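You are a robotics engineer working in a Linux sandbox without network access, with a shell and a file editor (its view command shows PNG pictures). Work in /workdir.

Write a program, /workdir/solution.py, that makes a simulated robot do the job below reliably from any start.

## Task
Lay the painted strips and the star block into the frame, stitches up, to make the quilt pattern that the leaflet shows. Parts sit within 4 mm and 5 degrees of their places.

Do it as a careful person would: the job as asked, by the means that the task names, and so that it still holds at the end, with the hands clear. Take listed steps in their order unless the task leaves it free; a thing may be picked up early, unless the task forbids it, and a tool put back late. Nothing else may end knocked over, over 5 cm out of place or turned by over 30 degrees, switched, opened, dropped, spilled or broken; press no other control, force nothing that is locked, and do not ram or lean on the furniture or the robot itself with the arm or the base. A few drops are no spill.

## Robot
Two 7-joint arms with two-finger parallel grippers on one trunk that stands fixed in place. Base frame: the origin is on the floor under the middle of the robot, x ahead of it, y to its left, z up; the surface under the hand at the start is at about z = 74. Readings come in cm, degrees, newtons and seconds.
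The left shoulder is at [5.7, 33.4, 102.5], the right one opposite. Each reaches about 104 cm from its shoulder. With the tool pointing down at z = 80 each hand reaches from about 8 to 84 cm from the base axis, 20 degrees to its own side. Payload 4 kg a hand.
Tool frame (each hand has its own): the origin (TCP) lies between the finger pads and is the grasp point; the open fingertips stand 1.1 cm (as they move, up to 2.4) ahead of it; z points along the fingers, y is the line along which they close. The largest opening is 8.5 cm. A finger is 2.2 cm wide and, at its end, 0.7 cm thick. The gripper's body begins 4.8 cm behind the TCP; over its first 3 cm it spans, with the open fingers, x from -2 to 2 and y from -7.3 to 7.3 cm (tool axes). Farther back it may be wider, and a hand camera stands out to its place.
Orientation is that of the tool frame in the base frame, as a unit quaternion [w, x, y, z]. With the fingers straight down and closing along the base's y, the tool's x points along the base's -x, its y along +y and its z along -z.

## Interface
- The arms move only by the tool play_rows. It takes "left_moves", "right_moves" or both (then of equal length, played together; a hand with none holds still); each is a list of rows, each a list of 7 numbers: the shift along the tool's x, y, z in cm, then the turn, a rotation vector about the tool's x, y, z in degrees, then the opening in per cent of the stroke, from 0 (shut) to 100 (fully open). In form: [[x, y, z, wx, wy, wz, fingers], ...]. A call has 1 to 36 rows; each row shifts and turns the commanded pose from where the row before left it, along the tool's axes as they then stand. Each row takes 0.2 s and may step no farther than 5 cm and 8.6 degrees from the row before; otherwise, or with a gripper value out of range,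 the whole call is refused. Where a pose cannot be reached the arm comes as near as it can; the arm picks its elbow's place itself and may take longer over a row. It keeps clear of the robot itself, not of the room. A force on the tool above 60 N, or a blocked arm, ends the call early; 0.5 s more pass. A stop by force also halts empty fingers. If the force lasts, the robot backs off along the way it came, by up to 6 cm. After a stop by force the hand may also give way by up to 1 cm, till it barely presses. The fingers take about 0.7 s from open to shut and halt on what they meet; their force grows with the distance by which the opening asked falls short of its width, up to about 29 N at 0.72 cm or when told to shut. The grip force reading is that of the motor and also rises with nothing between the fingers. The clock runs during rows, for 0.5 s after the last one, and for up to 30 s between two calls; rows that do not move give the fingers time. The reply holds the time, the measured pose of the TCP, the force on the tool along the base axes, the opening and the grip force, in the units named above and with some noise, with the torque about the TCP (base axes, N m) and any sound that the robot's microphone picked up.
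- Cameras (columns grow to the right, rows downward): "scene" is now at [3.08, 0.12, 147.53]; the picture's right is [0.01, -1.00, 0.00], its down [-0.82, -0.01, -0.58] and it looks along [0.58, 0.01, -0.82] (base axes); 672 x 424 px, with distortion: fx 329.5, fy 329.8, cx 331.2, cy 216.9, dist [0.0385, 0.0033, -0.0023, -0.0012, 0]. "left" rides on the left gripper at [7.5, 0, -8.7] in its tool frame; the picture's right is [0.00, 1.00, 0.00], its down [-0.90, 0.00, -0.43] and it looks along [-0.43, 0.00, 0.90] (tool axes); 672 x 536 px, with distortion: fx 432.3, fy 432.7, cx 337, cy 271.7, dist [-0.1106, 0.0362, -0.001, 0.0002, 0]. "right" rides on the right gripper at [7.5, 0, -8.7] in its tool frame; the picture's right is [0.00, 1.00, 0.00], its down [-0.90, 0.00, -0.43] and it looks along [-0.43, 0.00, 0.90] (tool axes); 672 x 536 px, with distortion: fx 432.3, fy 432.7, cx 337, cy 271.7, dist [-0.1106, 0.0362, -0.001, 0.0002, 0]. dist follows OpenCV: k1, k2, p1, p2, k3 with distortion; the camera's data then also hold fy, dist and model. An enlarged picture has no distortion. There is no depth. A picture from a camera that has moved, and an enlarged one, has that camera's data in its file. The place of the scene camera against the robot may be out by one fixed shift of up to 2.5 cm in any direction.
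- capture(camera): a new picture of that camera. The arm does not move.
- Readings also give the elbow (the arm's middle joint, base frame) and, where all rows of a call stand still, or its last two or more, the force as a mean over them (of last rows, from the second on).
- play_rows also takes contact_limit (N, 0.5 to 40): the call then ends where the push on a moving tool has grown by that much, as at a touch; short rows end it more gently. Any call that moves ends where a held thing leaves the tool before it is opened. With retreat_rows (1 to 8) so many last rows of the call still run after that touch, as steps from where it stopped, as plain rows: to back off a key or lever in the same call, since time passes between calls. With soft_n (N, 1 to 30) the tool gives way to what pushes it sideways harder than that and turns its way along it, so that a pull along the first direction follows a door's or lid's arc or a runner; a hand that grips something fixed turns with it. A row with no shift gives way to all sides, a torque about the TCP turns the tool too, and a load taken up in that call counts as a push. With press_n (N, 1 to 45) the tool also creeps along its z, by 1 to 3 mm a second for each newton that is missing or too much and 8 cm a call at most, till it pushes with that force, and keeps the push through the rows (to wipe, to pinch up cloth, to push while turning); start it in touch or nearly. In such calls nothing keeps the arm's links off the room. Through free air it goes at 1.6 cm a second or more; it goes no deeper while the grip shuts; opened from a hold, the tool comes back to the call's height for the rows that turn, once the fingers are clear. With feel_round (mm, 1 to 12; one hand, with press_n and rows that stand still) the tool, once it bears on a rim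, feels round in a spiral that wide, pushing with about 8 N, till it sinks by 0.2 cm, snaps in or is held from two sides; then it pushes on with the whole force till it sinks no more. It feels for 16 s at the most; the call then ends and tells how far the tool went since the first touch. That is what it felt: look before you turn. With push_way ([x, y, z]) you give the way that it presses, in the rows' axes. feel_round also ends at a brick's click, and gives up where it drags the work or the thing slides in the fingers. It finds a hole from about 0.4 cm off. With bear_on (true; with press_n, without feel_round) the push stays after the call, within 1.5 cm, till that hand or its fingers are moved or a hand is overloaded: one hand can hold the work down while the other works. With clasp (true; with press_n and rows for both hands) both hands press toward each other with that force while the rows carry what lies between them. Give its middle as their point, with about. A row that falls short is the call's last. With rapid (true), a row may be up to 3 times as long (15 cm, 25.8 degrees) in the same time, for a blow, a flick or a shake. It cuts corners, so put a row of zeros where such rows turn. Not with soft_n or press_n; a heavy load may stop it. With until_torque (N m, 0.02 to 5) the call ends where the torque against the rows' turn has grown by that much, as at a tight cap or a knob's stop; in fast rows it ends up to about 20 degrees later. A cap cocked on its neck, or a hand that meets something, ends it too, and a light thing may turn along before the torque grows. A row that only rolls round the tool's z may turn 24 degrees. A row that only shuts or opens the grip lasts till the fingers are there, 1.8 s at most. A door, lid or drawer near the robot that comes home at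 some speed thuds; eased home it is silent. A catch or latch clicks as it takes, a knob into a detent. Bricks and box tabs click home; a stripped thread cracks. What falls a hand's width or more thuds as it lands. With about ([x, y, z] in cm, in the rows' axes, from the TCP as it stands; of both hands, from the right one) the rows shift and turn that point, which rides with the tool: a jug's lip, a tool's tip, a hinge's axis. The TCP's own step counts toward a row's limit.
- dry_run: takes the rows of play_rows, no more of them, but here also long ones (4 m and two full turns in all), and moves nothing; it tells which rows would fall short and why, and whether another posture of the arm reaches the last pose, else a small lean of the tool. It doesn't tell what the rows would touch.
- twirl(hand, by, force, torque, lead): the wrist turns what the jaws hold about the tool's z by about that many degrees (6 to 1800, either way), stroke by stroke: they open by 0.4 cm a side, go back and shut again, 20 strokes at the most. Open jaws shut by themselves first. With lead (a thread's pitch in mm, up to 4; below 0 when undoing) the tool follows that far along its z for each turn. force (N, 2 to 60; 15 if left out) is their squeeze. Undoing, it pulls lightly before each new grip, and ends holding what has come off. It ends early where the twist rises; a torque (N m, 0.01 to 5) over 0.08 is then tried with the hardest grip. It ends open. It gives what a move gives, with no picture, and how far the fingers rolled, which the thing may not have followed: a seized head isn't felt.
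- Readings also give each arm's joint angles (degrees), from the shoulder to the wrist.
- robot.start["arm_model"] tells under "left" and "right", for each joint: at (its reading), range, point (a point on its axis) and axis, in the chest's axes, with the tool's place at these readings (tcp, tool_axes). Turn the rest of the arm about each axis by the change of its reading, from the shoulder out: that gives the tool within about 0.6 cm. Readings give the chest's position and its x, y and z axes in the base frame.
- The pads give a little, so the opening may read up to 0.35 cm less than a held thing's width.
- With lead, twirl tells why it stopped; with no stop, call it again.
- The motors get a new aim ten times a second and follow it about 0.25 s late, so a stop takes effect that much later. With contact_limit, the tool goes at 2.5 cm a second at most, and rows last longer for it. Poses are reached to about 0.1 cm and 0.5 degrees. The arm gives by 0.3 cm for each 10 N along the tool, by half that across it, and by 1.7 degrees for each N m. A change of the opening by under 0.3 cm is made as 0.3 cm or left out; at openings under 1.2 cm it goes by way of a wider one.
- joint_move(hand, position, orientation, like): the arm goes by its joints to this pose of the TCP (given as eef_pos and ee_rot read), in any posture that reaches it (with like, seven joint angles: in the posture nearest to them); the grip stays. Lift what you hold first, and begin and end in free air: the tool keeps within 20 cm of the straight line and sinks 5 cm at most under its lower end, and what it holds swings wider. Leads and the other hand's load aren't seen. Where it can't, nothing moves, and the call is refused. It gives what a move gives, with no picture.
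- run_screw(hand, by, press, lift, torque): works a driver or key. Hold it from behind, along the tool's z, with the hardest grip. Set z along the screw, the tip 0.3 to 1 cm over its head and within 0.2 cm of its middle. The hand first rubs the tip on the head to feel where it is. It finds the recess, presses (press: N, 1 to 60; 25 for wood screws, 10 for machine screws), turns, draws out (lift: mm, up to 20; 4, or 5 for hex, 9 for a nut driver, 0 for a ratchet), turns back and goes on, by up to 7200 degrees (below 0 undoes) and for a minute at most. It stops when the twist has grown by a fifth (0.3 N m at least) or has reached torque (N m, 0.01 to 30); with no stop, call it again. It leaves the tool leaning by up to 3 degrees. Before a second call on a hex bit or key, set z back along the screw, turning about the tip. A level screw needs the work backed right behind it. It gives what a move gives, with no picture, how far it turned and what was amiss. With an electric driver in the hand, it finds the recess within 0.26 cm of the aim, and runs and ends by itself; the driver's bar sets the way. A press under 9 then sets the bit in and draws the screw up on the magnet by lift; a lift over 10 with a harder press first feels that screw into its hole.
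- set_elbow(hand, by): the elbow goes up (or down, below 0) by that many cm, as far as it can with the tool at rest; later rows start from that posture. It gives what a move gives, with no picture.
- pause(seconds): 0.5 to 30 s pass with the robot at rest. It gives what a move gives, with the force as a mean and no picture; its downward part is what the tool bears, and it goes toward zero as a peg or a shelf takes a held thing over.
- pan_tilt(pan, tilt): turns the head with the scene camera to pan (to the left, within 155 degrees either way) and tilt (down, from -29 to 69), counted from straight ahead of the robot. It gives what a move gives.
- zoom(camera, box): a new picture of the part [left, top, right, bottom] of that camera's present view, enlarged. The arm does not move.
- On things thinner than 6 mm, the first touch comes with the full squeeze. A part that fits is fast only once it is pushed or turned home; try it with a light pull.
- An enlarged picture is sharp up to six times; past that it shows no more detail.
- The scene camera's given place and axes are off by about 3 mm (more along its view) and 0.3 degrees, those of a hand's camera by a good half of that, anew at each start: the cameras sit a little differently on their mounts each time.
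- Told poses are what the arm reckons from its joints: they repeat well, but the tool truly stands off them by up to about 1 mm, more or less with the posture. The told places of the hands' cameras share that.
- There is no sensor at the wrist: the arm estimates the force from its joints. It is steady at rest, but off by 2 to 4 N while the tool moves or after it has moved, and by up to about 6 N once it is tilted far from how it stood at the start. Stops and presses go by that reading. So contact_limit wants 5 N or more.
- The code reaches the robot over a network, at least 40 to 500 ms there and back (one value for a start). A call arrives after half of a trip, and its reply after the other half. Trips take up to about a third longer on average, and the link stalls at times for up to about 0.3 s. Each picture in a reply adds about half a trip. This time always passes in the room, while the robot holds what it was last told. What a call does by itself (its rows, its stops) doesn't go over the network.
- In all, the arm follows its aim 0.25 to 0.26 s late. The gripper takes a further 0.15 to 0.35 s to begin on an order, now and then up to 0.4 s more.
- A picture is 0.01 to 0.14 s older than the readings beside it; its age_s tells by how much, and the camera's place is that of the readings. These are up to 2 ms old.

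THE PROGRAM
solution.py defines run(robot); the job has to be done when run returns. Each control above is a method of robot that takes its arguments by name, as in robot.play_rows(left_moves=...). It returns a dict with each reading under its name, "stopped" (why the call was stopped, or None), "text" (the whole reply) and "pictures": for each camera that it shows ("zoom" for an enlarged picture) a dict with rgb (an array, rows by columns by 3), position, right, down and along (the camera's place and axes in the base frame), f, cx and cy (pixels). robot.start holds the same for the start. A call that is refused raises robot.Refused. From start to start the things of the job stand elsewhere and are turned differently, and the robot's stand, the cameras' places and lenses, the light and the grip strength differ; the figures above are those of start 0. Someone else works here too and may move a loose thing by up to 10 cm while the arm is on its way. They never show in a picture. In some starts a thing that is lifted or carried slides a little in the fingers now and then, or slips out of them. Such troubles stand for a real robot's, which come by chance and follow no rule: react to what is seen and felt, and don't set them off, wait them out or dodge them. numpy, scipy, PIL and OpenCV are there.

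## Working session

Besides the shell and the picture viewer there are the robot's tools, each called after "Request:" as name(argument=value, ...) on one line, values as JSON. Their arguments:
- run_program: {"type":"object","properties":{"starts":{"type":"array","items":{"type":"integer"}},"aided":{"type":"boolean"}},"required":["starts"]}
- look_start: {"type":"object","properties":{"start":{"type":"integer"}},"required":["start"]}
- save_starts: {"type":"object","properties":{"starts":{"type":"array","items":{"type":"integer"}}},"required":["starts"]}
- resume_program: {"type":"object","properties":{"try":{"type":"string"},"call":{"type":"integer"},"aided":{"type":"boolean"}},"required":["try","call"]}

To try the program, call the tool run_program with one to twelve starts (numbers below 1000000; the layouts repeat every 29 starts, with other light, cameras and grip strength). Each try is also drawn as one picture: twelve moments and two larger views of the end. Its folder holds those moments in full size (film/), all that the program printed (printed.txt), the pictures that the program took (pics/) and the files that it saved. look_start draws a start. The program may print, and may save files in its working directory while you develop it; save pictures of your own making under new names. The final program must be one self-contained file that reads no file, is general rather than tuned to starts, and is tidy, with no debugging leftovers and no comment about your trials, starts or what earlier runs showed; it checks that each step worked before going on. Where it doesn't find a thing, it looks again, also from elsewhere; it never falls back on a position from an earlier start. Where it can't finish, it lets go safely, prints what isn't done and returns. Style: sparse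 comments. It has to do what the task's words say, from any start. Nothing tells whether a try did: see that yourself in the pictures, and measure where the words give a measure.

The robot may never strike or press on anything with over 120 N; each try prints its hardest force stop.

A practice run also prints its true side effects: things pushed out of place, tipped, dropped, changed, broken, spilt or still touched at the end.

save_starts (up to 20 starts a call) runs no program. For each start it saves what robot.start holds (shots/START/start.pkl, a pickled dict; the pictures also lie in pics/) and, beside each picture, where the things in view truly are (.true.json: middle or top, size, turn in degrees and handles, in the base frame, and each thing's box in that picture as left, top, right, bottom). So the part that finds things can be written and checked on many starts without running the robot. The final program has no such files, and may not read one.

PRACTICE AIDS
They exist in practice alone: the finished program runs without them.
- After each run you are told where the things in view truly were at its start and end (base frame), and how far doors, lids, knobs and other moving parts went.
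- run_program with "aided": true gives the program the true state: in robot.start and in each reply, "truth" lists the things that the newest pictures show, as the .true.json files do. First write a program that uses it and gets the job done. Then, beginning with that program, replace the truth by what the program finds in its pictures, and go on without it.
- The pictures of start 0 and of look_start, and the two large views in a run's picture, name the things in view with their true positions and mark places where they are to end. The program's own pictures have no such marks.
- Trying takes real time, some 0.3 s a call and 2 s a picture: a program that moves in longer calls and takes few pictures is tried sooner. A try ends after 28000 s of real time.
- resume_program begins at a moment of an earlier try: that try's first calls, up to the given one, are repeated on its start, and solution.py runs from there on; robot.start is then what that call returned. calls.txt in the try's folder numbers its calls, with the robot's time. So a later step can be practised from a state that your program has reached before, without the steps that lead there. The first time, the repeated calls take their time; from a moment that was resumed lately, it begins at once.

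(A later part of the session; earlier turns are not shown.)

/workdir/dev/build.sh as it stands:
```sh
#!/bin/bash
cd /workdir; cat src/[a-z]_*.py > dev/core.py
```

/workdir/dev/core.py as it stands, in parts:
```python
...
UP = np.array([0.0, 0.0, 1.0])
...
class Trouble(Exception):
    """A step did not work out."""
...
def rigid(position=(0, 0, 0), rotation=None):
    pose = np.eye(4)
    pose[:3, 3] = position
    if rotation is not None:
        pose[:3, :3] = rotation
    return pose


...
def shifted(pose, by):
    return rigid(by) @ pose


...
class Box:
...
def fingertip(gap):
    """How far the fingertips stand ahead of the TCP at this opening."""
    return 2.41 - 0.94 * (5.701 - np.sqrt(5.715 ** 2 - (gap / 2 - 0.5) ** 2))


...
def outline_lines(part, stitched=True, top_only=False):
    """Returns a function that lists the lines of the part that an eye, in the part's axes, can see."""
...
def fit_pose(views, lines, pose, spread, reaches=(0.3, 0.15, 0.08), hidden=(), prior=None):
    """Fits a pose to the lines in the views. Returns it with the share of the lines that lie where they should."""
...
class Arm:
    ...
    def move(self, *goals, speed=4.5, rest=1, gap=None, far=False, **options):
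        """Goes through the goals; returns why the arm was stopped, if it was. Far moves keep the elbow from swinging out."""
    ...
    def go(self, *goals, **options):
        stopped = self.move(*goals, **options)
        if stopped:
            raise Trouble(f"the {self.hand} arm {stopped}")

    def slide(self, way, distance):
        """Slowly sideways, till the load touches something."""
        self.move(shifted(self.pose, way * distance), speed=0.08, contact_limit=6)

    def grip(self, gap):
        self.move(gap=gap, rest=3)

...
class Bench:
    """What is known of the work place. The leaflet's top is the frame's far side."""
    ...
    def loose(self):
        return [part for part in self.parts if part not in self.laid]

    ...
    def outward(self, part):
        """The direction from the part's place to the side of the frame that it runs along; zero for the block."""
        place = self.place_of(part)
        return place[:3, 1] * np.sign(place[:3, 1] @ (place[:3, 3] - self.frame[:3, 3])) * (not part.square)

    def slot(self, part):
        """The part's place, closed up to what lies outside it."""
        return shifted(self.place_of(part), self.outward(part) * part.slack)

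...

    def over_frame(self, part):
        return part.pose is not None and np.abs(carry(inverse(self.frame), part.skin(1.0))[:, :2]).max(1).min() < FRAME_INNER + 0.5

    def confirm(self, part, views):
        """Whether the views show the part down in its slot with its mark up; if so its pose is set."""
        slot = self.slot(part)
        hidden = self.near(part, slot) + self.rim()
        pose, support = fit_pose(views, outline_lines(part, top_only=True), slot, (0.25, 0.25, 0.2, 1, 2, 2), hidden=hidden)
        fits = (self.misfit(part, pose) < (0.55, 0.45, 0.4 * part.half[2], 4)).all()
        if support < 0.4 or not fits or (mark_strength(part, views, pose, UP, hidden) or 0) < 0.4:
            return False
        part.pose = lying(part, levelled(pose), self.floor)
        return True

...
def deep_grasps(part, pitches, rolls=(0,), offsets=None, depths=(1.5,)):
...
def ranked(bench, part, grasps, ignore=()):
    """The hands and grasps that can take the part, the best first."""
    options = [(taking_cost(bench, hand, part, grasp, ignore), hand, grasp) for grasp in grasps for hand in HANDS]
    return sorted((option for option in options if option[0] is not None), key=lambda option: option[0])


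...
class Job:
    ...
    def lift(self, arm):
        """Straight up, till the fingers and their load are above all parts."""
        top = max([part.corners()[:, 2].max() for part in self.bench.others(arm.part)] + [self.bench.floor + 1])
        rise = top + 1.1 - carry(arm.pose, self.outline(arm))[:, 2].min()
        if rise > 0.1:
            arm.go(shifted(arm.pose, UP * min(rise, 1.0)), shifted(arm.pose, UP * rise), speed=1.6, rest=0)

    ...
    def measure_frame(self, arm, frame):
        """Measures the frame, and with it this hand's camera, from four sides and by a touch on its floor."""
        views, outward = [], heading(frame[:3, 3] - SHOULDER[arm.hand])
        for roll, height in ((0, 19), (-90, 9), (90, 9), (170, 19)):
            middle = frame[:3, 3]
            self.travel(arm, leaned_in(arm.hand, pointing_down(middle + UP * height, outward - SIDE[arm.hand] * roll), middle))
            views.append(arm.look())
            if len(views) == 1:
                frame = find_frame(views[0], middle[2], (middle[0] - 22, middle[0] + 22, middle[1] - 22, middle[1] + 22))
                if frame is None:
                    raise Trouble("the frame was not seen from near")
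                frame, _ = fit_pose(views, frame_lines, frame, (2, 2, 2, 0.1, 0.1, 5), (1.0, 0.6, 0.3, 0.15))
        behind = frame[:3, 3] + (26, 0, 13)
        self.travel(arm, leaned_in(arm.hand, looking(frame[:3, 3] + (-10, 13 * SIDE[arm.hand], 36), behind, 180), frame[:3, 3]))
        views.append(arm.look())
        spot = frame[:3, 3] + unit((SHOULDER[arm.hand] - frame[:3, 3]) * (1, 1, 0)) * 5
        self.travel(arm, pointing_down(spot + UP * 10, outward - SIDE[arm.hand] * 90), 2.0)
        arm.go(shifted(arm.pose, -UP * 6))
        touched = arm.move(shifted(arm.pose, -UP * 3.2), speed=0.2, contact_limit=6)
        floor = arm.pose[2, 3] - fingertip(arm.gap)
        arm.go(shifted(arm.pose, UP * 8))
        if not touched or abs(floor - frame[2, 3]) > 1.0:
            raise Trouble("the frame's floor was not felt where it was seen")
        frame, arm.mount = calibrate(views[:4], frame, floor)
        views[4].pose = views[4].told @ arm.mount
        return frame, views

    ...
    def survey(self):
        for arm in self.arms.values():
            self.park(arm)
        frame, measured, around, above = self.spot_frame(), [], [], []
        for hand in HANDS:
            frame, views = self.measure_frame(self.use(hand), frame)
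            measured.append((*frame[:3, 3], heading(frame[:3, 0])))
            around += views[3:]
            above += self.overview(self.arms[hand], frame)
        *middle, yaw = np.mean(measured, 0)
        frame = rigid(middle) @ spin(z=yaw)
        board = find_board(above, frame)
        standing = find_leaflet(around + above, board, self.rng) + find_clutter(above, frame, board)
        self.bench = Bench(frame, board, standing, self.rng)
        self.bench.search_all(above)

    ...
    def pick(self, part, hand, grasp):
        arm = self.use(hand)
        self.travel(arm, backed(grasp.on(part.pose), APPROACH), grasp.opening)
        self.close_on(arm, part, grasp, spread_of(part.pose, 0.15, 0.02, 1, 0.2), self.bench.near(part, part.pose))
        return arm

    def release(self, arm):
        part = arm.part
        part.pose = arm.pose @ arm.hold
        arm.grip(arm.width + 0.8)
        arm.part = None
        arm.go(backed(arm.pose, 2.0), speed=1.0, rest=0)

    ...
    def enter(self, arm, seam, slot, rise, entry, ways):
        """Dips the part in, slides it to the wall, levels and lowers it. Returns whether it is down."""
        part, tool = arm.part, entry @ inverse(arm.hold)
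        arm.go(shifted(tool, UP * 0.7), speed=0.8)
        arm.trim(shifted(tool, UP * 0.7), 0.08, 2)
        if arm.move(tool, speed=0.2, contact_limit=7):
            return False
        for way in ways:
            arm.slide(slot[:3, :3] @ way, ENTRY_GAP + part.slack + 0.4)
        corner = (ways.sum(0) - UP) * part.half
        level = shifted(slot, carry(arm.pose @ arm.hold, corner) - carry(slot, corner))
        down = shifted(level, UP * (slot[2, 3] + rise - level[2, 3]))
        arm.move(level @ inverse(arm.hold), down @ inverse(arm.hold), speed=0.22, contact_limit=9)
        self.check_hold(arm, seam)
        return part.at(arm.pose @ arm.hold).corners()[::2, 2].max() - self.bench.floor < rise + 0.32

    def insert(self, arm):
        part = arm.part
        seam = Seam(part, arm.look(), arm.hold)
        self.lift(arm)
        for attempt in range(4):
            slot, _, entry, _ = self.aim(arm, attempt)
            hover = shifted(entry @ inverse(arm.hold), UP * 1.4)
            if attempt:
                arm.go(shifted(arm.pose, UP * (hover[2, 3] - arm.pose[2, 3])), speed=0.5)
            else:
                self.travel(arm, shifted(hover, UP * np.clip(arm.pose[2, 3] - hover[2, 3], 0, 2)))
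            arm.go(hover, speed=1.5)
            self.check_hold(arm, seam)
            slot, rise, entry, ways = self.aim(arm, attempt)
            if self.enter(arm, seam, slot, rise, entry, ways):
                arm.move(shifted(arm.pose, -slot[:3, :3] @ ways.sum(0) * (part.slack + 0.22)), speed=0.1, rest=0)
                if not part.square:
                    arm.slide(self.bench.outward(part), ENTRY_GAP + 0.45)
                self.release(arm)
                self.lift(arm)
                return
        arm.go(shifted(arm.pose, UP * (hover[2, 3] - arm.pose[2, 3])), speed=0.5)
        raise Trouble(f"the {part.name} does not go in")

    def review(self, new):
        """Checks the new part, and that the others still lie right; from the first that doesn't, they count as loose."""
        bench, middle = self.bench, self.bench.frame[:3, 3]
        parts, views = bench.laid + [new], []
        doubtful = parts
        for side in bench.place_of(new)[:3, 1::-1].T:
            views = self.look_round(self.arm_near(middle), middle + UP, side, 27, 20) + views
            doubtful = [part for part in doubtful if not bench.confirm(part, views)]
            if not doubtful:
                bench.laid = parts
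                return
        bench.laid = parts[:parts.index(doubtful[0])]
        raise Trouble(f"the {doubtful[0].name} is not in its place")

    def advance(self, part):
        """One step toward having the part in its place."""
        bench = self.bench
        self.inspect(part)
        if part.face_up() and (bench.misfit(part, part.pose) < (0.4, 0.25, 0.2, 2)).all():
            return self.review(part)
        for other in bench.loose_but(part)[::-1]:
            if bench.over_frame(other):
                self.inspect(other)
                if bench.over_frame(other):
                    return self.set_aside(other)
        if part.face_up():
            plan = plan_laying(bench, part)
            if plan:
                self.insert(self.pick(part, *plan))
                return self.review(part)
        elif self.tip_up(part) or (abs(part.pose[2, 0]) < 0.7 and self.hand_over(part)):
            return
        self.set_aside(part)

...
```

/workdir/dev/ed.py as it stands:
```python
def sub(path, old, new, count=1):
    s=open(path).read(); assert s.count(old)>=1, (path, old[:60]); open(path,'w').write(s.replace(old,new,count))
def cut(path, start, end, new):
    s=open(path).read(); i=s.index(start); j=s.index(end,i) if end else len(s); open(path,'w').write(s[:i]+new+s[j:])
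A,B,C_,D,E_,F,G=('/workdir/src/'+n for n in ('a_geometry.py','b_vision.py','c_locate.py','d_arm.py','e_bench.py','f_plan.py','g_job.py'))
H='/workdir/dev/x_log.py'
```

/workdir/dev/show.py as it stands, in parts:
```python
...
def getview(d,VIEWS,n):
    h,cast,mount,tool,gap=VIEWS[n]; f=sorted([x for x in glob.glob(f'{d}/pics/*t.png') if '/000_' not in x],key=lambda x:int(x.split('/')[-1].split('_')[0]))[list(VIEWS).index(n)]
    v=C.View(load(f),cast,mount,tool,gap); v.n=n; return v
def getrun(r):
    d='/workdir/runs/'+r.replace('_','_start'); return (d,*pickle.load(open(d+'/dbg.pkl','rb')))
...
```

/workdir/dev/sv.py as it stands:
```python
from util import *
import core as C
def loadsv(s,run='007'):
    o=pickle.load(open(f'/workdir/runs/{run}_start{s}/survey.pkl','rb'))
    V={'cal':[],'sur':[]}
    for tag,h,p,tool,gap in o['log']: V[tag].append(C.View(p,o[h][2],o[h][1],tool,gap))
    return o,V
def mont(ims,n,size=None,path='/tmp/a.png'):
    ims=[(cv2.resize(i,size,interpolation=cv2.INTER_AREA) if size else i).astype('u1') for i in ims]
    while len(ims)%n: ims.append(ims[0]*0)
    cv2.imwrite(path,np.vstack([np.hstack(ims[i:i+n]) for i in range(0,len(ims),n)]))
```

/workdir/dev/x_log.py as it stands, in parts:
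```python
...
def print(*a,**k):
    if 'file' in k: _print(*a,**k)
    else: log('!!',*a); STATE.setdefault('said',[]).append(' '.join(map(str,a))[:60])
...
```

```bash
cd /workdir/dev; awk '$1>=520 && $1<=600' ../runs/014_start63/log.txt | cut -c1-200; python3 show.py 014_63 555 558 560 563 693 696; cp /tmp/a.png /tmp/b.png;  awk '$1>=960 && $1<=1010' ../runs/014_start78/log.txt | cut -c1-200; python3 show.py 014_78 987 991 995 998 1142 1145
```

```text
 521  1156   inspected [ 56.28 -17.9   76.25   0.     0.    27.79] (0.94, True)
 521  1156 pick short orange strip right G[  0.     0.     3.08 180.     0.     0.  ]
 528  1171   closed gap 1.77 fit 0.91 [-0.   -0.06 -0.   -0.    0.02 -0.04] 0.79 hold [ -0.04   0.     3.09 180.     0.     0.  ]
 533  1178   hold 0.93  F [0.4, -1.2, -0.3]
 536  1187   slid [ 1. -0.] [-0.2   0.35  2.58] -> [0.56 0.39 2.73 0.   5.5  0.49] free F [0.3, -0.9, 0.2]
 537  1191    STOP stopped in row 18 (right hand): the force on the tool changed by as much as was asked; the [0.1, 0.3, -0.5] [-1.1, -1.2, -0.3]
 538  1191   hold 0.95  F [-1.1, -1.2, -0.3]
 538  1191   entered False [ 0.33  0.45  1.25  0.23  0.23 -0.05] rise 0.07 top 1.27
 541  1197   hold 0.87  F [0.8, -0.3, -1.1]
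 545  1207   slid [-1.  0.] [0.23 0.3  2.71] -> [-0.49  0.32  2.87  0.11 -5.27  0.03] free F [3.5, 1.4, 0.0]
 547  1213   hold 0.86  F [3.6, -0.6, 1.4]
 547  1213   entered True [-0.36  0.29  0.07  0.25 -0.05  0.07] rise 0.07 top 0.07
 549  1220   slid [ 0. -1.] [-0.31  0.3   0.02] -> [-0.19 -0.19  0.04  0.46  0.11  0.15] free F [1.9, 1.2, 1.5]
 558  1237   confirm False long orange strip [0.17 0.19] [0.01 0.04 0.05] fit 0.3 mark None
 558  1237   confirm True short orange strip [0.12 0.21] [-0.15 -0.04 -0.11] fit 0.96 mark 1.0
 563  1248   confirm False long orange strip [0.26 0.54] [0.02 0.08 0.24] fit 0.31 mark None
 563  1248 !! Setback: the long orange strip is not in its place.
 563  1248 recover
 563  1248 advance long orange strip
 569  1260   inspected [67.34 -1.32 77.15  0.    0.   90.61] (0.82, True)
 577  1278   inspected [62.89 -5.03 77.15  0.    0.    0.19] (0.81, True)
 577  1278 set_aside short orange strip
 577  1278 pick short orange strip right G[ -2.08   0.     3.18 180.     0.     0.  ]
 583  1291   closed gap 1.77 fit 0.92 [ 0.07 -0.03 -0.    0.    0.01  0.02] 0.64 hold [  2.08   0.     3.23 180.     0.     0.  ]
 583  1291 set_down right
 589  1305 advance long orange strip
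 598  1325   inspected [67.34 -1.3  77.15  0.    0.   90.69] (0.87, True)
 598  1325 set_aside long orange strip
 598  1325 pick long orange strip right G[  0.     0.     3.18 180.     0.     0.  ]
 963  1946   inspected [ 45.49   9.41  75.75   0.     0.   -14.93] (0.84, True)
 963  1946 pick short white strip left G[  0.     0.     3.43 180.     0.     0.  ]
 970  1959   closed gap 1.76 fit 0.82 [ 0.01 -0.02 -0.   -0.01  0.01 -0.13] 0.6 hold [ -0.05   0.     3.43 180.     0.     0.  ]
 975  1965   hold 0.96  F [3.0, 0.9, -0.7]
 979  1975   slid [-1. -0.] [0.08 0.33 3.36] -> [-0.62  0.33  3.53 -0.   -9.63 -0.28] free F [4.3, 2.8, 0.7]
 981  1983   hold 0.94  F [5.9, 0.1, 0.9]
 981  1983   entered True [-0.36  0.35  0.05 -0.11 -0.13 -0.07] rise 0.07 top 0.06
 983  1989   slid [-0. -1.] [-0.31  0.35  0.02] -> [-0.16  0.01  0.02  0.57  0.46  0.07] free F [0.0, 6.5, 4.0]
 991  2004   confirm False short white strip [0.22 0.07] [ 0.05 -0.16  0.21] fit 0.51 mark 0.0
 998  2018   confirm False short white strip [0.02 0.03] [ 0.   -0.29 -0.02] fit 0.39 mark None
 998  2018 !! Setback: the short white strip is not in its place.
 998  2018 recover
 998  2018 advance short white strip
1009  2042   inspected [62.87 -2.81 77.55 -0.    0.   -0.2 ] (0.88, True)
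1009  2042 set_aside short white strip
1009  2042 pick short white strip right G[ -0.28   0.     3.53 180.     0.     0.  ]
```

View /tmp/b.png

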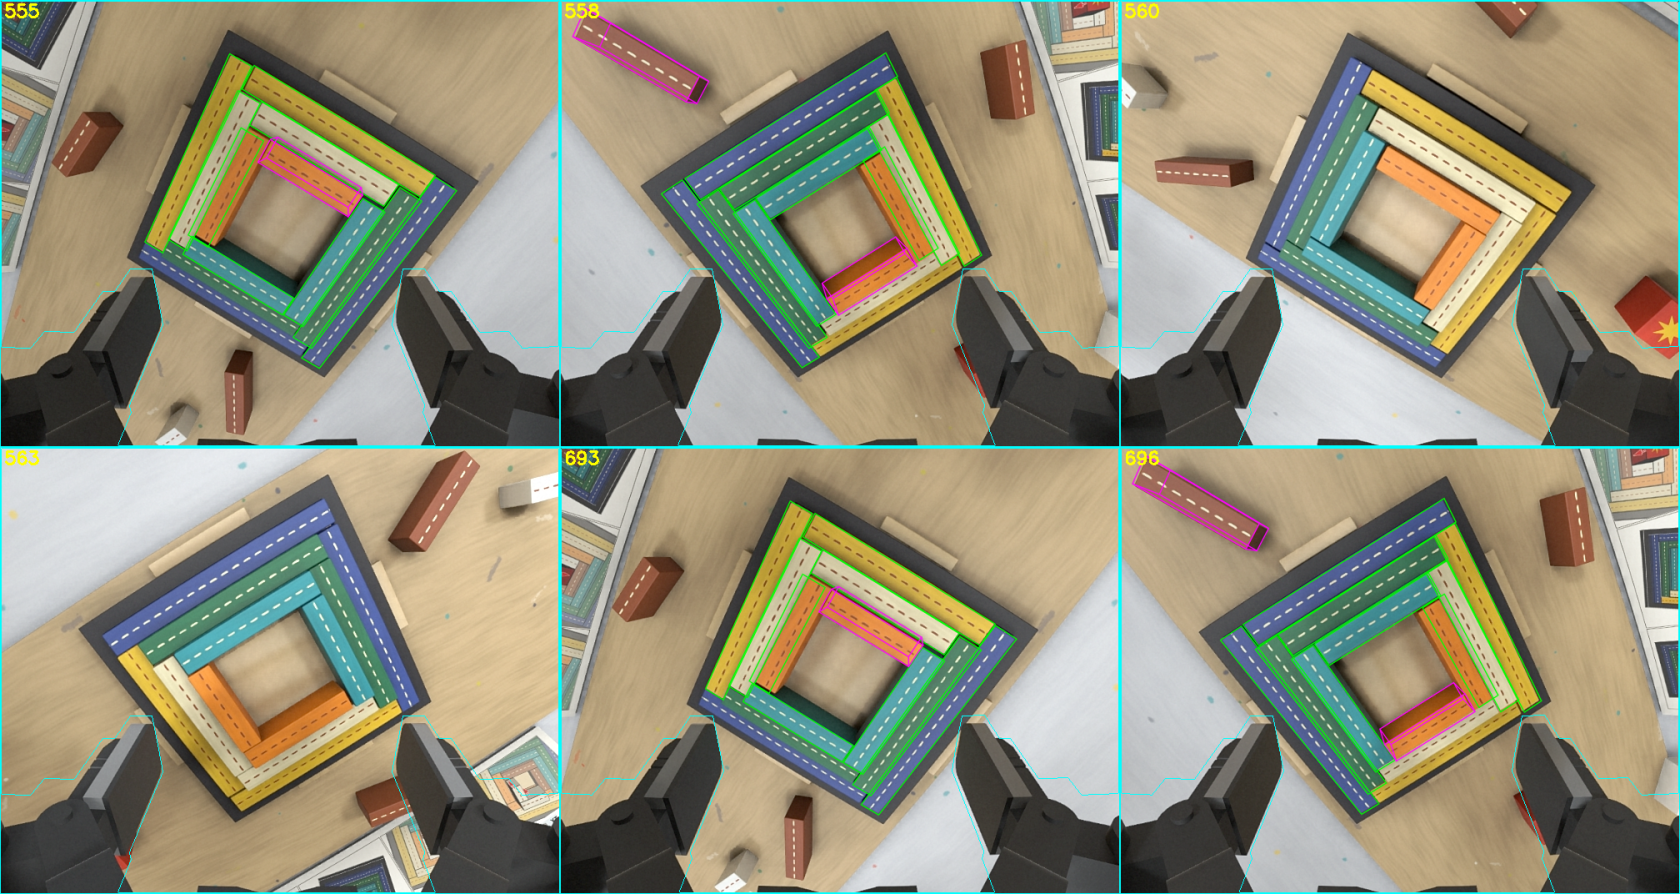

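View /tmp/a.png

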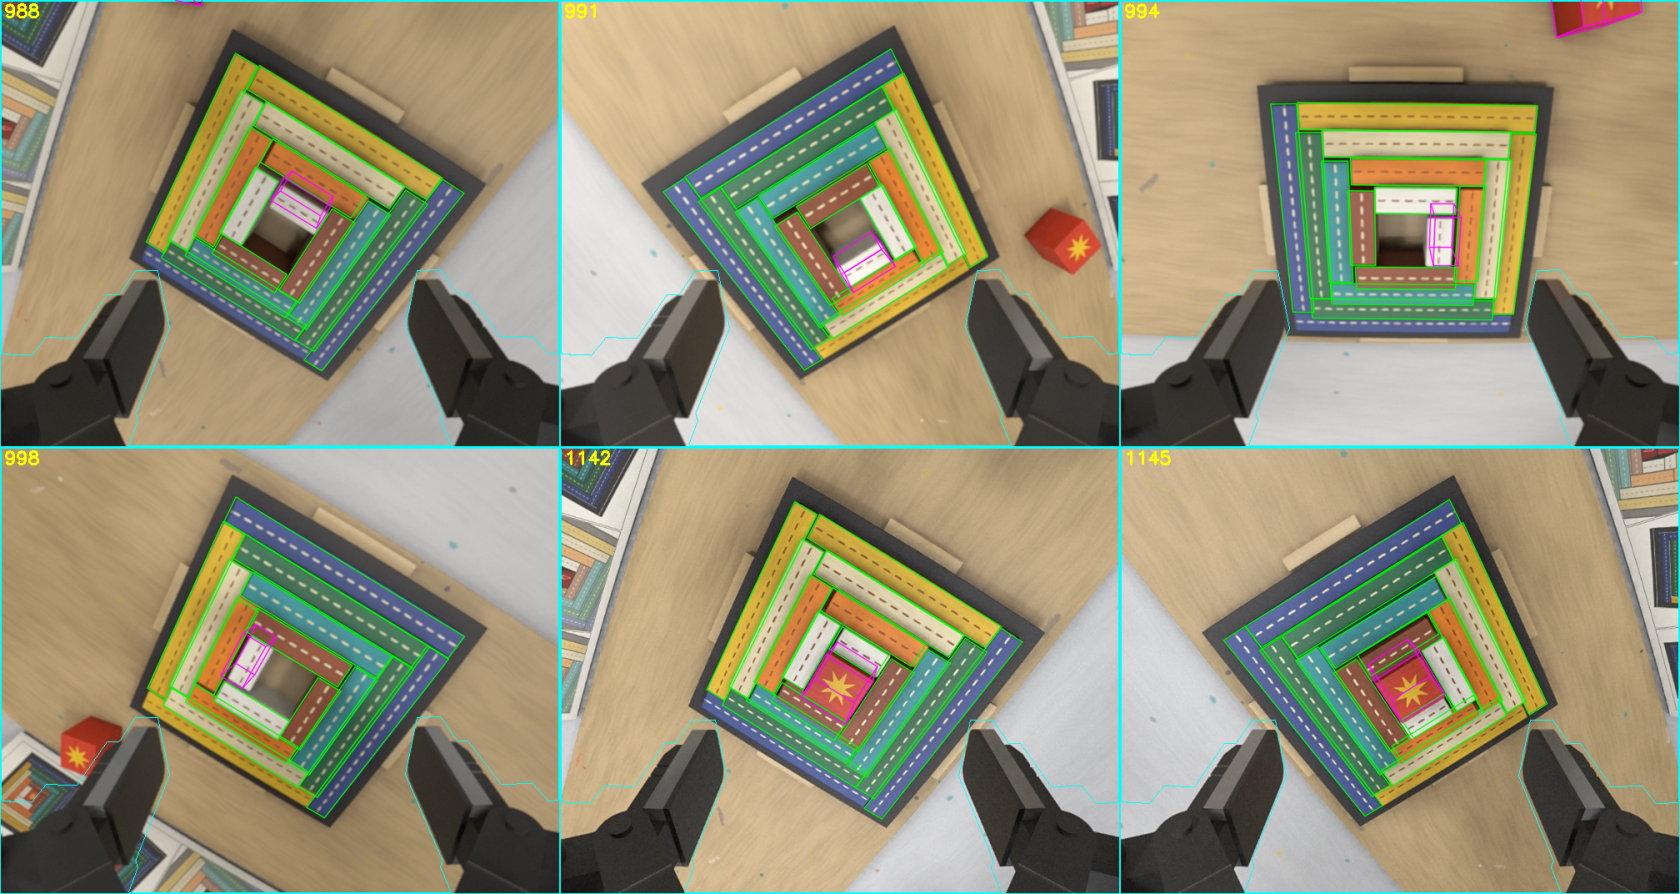

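```bash
cd /workdir/dev; python3 show.py 014_63 533r 538r 541r 672r 677r 547r; cp /tmp/a.png /tmp/b.png; awk '$1>=805 && $1<=915' ../runs/014_start70/log.txt | cut -c1-170; python3 show.py 014_70 818r 825r 828r 835r 845r 855r
```

```text
 805  1510   inspected [79.7  -1.08 76.97  0.    0.   16.82] (1.01, True)
 805  1510 pick star block right G[ -1.06   0.     3.64 180.   -20.     0.  ]
 813  1530   closed gap 3.55 fit 0.89 [-0.01  0.09 -0.01 -0.01 -0.01  0.2 ] 0.86 hold [ -0.29   0.     3.86 180.   -20.     0.  ]
 818  1535   hold 0.98  F [1.2, -0.6, 0.1]
 821  1543   slid [1. 0.] [0.06 0.04 3.61] -> [ 0.8   0.07  3.66 -9.11  9.28  0.13] free F [-4.3, -0.4, 0.2]
 822  1547   slid [0. 1.] [0.8  0.07 3.66] -> [ 0.94  0.86  3.7  -9.42  8.93 -0.16] free F [-2.3, -4.3, 0.3]
 824  1556    STOP stopped in row 15 (right hand): the force on the tool changed by as much as was asked; the [0.1, 1.0, -0.2] [-2.7, -2.7, -0.3]
 825  1556   hold 0.98  F [-2.7, -2.7, -0.3]
 825  1556   entered False [ 0.28  0.44  0.98  0.24  0.49 -0.14] rise 0.19 top 1.00
 828  1561   hold 0.99  F [0.4, 1.7, -1.3]
 831  1570   slid [1. 0.] [-0.02 -0.07  3.64] -> [ 0.95 -0.13  3.75  9.08  9.15  0.07] free F [-0.6, 0.8, 0.2]
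 832  1574   slid [-0. -1.] [ 0.95 -0.13  3.75] -> [ 0.94 -0.99  3.79  9.2   9.27  0.09] free F [-0.8, 1.8, -0.2]
 834  1580    STOP stopped in row 7 (right hand): the force on the tool changed by as much as was asked; the  [0.0, 0.9, -0.2] [0.5, -0.1, 2.0]
 835  1580   hold 0.99  F [0.5, -0.1, 2.0]
 835  1580   entered False [ 0.57 -0.58  3.37 -0.37  0.   -0.22] rise 0.19 top 3.38
 838  1584   hold 0.98  F [-0.7, -2.2, -1.2]
 841  1592   slid [-1. -0.] [-0.04  0.09  3.73] -> [-0.82  0.08  3.84 -8.84 -9.5  -0.17] free F [4.6, -1.5, 0.2]
 842  1596   slid [0. 1.] [-0.82  0.08  3.84] -> [-0.98  0.88  3.75 -9.2  -9.28 -0.12] free F [2.0, -3.9, 2.5]
 844  1603    STOP stopped in row 7 (right hand): the force on the tool changed by as much as was asked; the  [0.0, 0.7, 0.1] [0.4, 0.0, -0.4]
 845  1603   hold 0.99  F [0.4, 0.0, -0.4]
 845  1603   entered False [-0.69  0.87  3.42  0.55  0.11 -0.09] rise 0.19 top 3.44
 848  1607   hold 0.98  F [0.0, -1.4, -1.5]
 851  1615   slid [-1. -0.] [0.04 0.04 3.63] -> [-0.86 -0.03  3.71  9.08 -9.39  0.07] free F [4.1, -1.7, -0.1]
 852  1619   slid [-0. -1.] [-0.86 -0.03  3.71] -> [-0.96 -0.81  3.8   9.46 -9.17 -0.09] free F [2.1, 3.0, -0.7]
 854  1628    STOP stopped in row 15 (right hand): the force on the tool changed by as much as was asked; the [-0.1, 0.4, 0.4] [1.3, 1.7, -1.5]
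 855  1628   hold 0.99  F [1.3, 1.7, -1.5]
 855  1628   entered False [-0.4  -0.17  1.31  0.54 -0.56  0.07] rise 0.19 top 1.35
 856  1631 !! Setback: the star block does not go in.
 856  1631 recover
 857  1632 set_down right
 865  1647 advance star block
 874  1665   inspected [ 39.39 -12.36  76.07   0.     0.    89.83] (0.95, True)
 874  1665 pick star block right G[  0.     0.     3.66 180.     0.   -90.  ]
 882  1681   closed gap 3.55 fit 0.91 [ 0.01  0.03 -0.01 -0.03  0.    0.01] 0.76 hold [  0.01   0.     3.69 180.     0.   -90.  ]
 887  1687   hold 0.99  F [-0.7, -2.9, 0.7]
 890  1694   slid [ 1. -0.] [ 0.08 -0.02  3.7 ] -> [ 0.91 -0.    3.79 -9.18  9.18 -0.01] free F [0.4, -4.6, 0.3]
 891  1699   slid [-0.  1.] [ 0.91 -0.    3.79] -> [ 0.99  0.86  3.81 -9.41  8.84 -0.13] free F [3.2, -3.0, 1.6]
 894  1708   hold 0.99  F [4.0, -4.0, 0.5]
 894  1708   entered True [ 0.43  0.41  0.15 -0.27  0.38 -0.02] rise 0.03 top 0.17
 903  1725   confirm True long blue strip [0.14 0.14] [ 0.1   0.14 -0.08] fit 0.96 mark 1.0
 903  1725   confirm True short blue strip [0.03 0.04] [-0.24  0.15 -0.02] fit 0.96 mark 1.0
 903  1725   confirm True long yellow strip [0.19 0.21] [ 0.14  0.15 -0.08] fit 0.96 mark 1.0
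 903  1725   confirm True short yellow strip [0.04 0.04] [-0.18  0.19 -0.03] fit 0.95 mark 1.0
 903  1725   confirm True long green strip [0.12 0.14] [ 0.1   0.13 -0.07] fit 0.92 mark 1.0
 903  1725   confirm True short green strip [0.04 0.05] [-0.17  0.15 -0.02] fit 0.92 mark 1.0
 903  1725   confirm True long cream strip [0.12 0.04] [ 0.19  0.23 -0.08] fit 0.96 mark 1.0
 903  1725   confirm True short cream strip [0.04 0.04] [-0.12  0.18 -0.03] fit 0.95 mark 1.0
 903  1725   confirm True long teal strip [0.11 0.07] [ 0.15  0.15 -0.09] fit 0.96 mark 1.0
 903  1725   confirm True short teal strip [0.04 0.05] [-0.18  0.16 -0.04] fit 0.96 mark 1.0
 903  1725   confirm True long orange strip [0.07 0.07] [ 0.15  0.26 -0.06] fit 0.95 mark 1.0
 903  1725   confirm True short orange strip [0.04 0.3 ] [-0.14  0.3  -0.04] fit 0.94 mark 1.0
 903  1725   confirm True long brown strip [0.33 0.29] [ 0.01  0.17 -0.21] fit 0.91 mark 1.0
 903  1725   confirm True short brown strip [0.04 0.03] [-0.16  0.14 -0.03] fit 0.85 mark 1.0
 903  1725   confirm True long white strip [0.07 0.65] [ 0.14  0.35 -0.07] fit 0.94 mark 1.0
 903  1725   confirm False short white strip [0.21 0.33] [-0.09  0.01  0.21] fit 0.62 mark 0.27
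 903  1725   confirm True star block [0.18 0.18] [-0.19  0.01  0.17] fit 0.69 mark 0.89
 914  1748   confirm False short white strip [0.05 0.22] [-0.1  -0.21 -0.03] fit 0.52 mark 0.07
 914  1748 !! Setback: the short white strip is not in its place.
 914  1748 recover
 914  1748 advance short white strip
```

View /tmp/b.png

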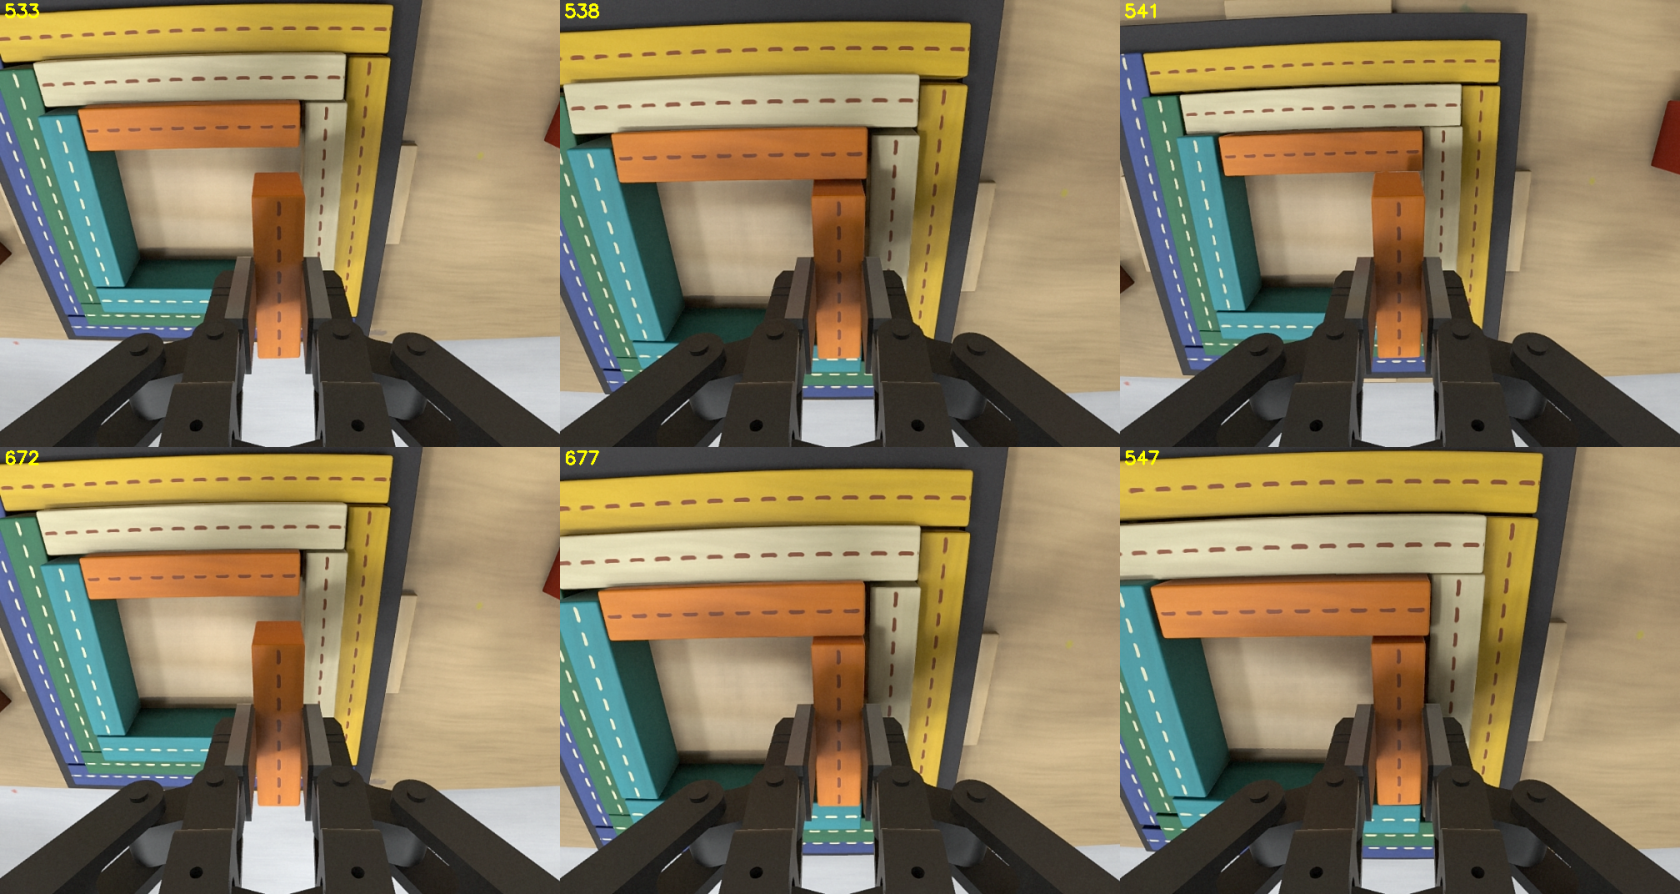

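View /tmp/a.png

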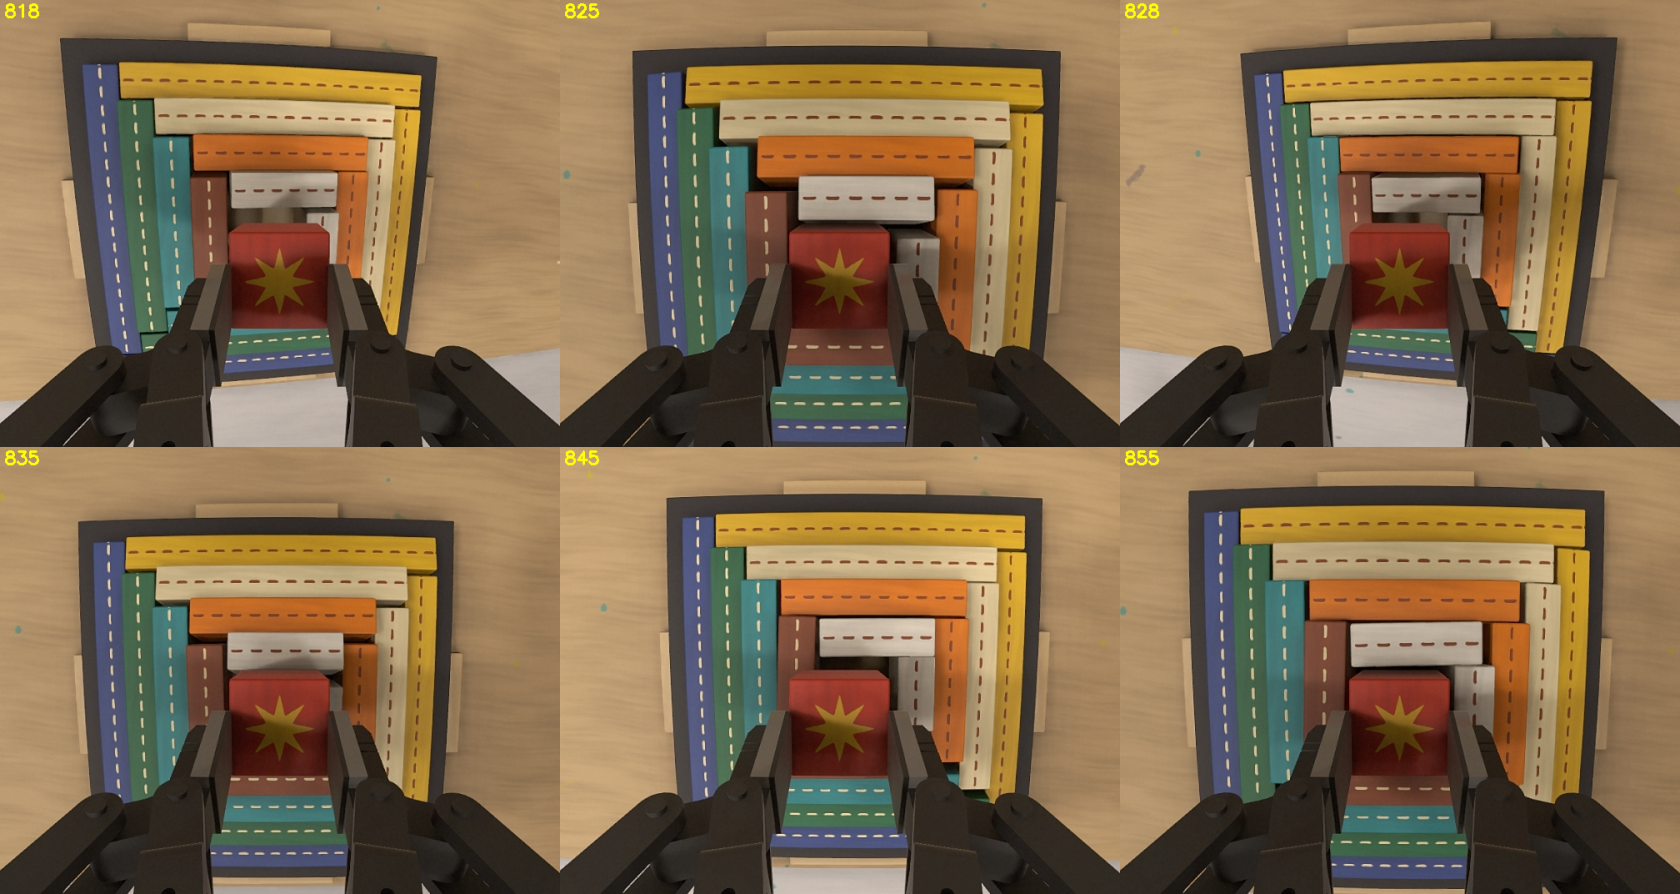

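```bash
cd /workdir/dev; cat > /tmp/e5.py <<'E'
from ed import *
sub(G,'''        touched = arm.move(shifted(arm.pose, -UP * 3.2), speed=0.2, contact_limit=6)
        floor = arm.pose[2, 3] - fingertip(arm.gap)
        arm.go(shifted(arm.pose, UP * 8))
        if not touched or abs(floor - frame[2, 3]) > 1.0:
''','''        floor = arm.feel_down(3.2)
        arm.go(shifted(arm.pose, UP * 8))
        if abs(floor - frame[2, 3]) > 1.0:
''')
sub(D,'''    def grip(self''','''    def feel_down(self, distance):
        """The level at which the fingertips touch; infinite if they don't. A stop counts once a second push gets no farther."""
        lowest, level = shifted(self.pose, -UP * distance), np.inf
        for _ in range(6):
            if not self.move(lowest, speed=0.2, contact_limit=7):
                break
            last, level = level, self.pose[2, 3] - fingertip(self.gap)
            if last - level < 0.1:
                return last
        return np.inf

    def grip(self''')
sub(G,'''        *middle, yaw = np.mean(measured, 0)
''','''        if (np.ptp(measured, axis=0) > (0.5, 0.5, 0.3, 1.5)).any():
            raise Trouble("the hands disagree on where the frame is")
        *middle, yaw = np.mean(measured, 0)
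''')
sub(G,'ENTRY_GAP + part.slack + 0.4)','ENTRY_GAP + 0.52 - 1.2 * part.slack)')
sub(G,'* (part.slack + 0.22)), speed=0.1','* 0.26), speed=0.1')
cut(E_,'        pose, support = fit_pose(views, outline_lines(part, top_only=True), slot,','        fits = (','''        lines, pose, support = outline_lines(part, top_only=True), slot, 0
        for along, across in ((0, 0), (0, 0.25), (0, -0.25), (0.25, 0), (-0.25, 0), (0, 0.45), (0, -0.45)):
            if support < 0.85:
                fit = fit_pose(views, lines, slot @ rigid((along, across, 0)), (0.25, 0.25, 0.2, 1, 2, 2), hidden=hidden)
                pose, support = max((pose, support), fit, key=lambda result: result[1])
''')
sub(E_,'(0.55, 0.45, 0.4 * part.half[2], 4)','(0.55, 0.55, 0.4 * part.half[2], 4)')
sub(E_,'''    def over_frame(''','''    def gap_behind(self, part):
        """How far a laid strip could move outward, were all on its side closed up to the outermost."""
        outermost = self.parts[self.parts.index(part) % 4]
        own, common = ((self.slot(strip) - strip.pose)[:3, 3] @ self.outward(part) for strip in (part, outermost))
        return own - np.clip(common, -0.15, 0.15)

    def over_frame(''')
sub(G,'''                bench.laid = parts
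                return
''','''                bench.laid = parts
                return self.close_up()
''')
sub(G,'''    def advance(self''','''    def close_up(self):
        """Pushes the innermost strips back where they have crept into the room that the next parts need."""
        for part in self.bench.laid[-4:] if self.bench.loose() else []:
            gap = self.bench.gap_behind(part)
            options = gap > 0.2 and ranked(self.bench, part, deep_grasps(part, (0, -10, 10), depths=(0.58,)))
            if options:
                arm = self.pick(part, *options[0][1:])
                arm.slide(self.bench.outward(part), gap + 0.35)
                self.release(arm)
                part.pose = self.bench.slot(part)
                self.lift(arm)

    def advance(self''')
E
python3 - < /tmp/e5.py; ./build.sh; cat > t_conf.py <<'E'
from show import *
import time
for r in sys.argv[1:]:
    d,VIEWS,SNAPS,st=getrun(r); s0=list(st.values())[0]
    B=C.Bench(s0['frame'],C.Box(*s0['board']),[],None); print(r); seen=set()
    for s in SNAPS:
        if s['tag']!='review' or s['n'] in seen or len(s['views'])>2: continue
        seen.add(s['n']); V=[getview(d,VIEWS,n) for n in s['views']]
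        for p in B.parts: p.pose=s['parts'][p.name]
        B.laid=B.parts[:len(s['laid'])+1]; t=time.time()
        ok=[B.confirm(p,V) for p in B.laid]; g=[B.gap_behind(p) for p in B.laid[-4:]]
        if not all(ok) or max(g)>.15: print(' ',s['n'],len(ok),[p.name for p,o in zip(B.laid,ok) if not o],np.round(g,2),'%.1fs'%(time.time()-t))
E
python3 t_conf.py 014_63 014_78 014_70 014_66 014_76 014_68
```

```text
014_63
  558 12 [] [0.03 0.02 0.24 0.01] 0.2s
  696 12 ['long orange strip'] [ 0.02  0.02 -0.13  0.1 ] 0.2s
  949 15 [] [-0.01  0.    0.01  0.16] 0.2s
  989 16 [] [-0.01 -0.    0.17  0.03] 0.3s
  1029 17 [] [-0.01  0.19  0.03  0.  ] 0.3s
014_78
  544 10 ['short yellow strip'] [-0.    0.04 -0.03  0.03] 0.2s
  802 11 [] [ 0.15 -0.    0.03  0.01] 0.2s
  991 16 [] [-0.    0.03  0.01  0.44] 0.3s
  1056 16 [] [-0.01  0.03  0.03  0.45] 0.3s
  1145 17 [] [0.39 0.05 0.01 0.  ] 0.5s
  1288 14 [] [-0.01  0.02 -0.02  0.16] 0.2s
014_70
  903 17 ['short white strip'] [ 0.01  0.21 -0.03  0.  ] 0.3s
  999 16 [] [-0.01  0.02  0.21  0.02] 0.3s
  1043 17 [] [0.02 0.22 0.04 0.  ] 0.3s
014_66
  282 5 ['short blue strip'] [0.   0.   0.   0.01] 0.1s
014_76
014_68
  624 10 [] [0.01 0.   0.03 0.33] 0.2s
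```

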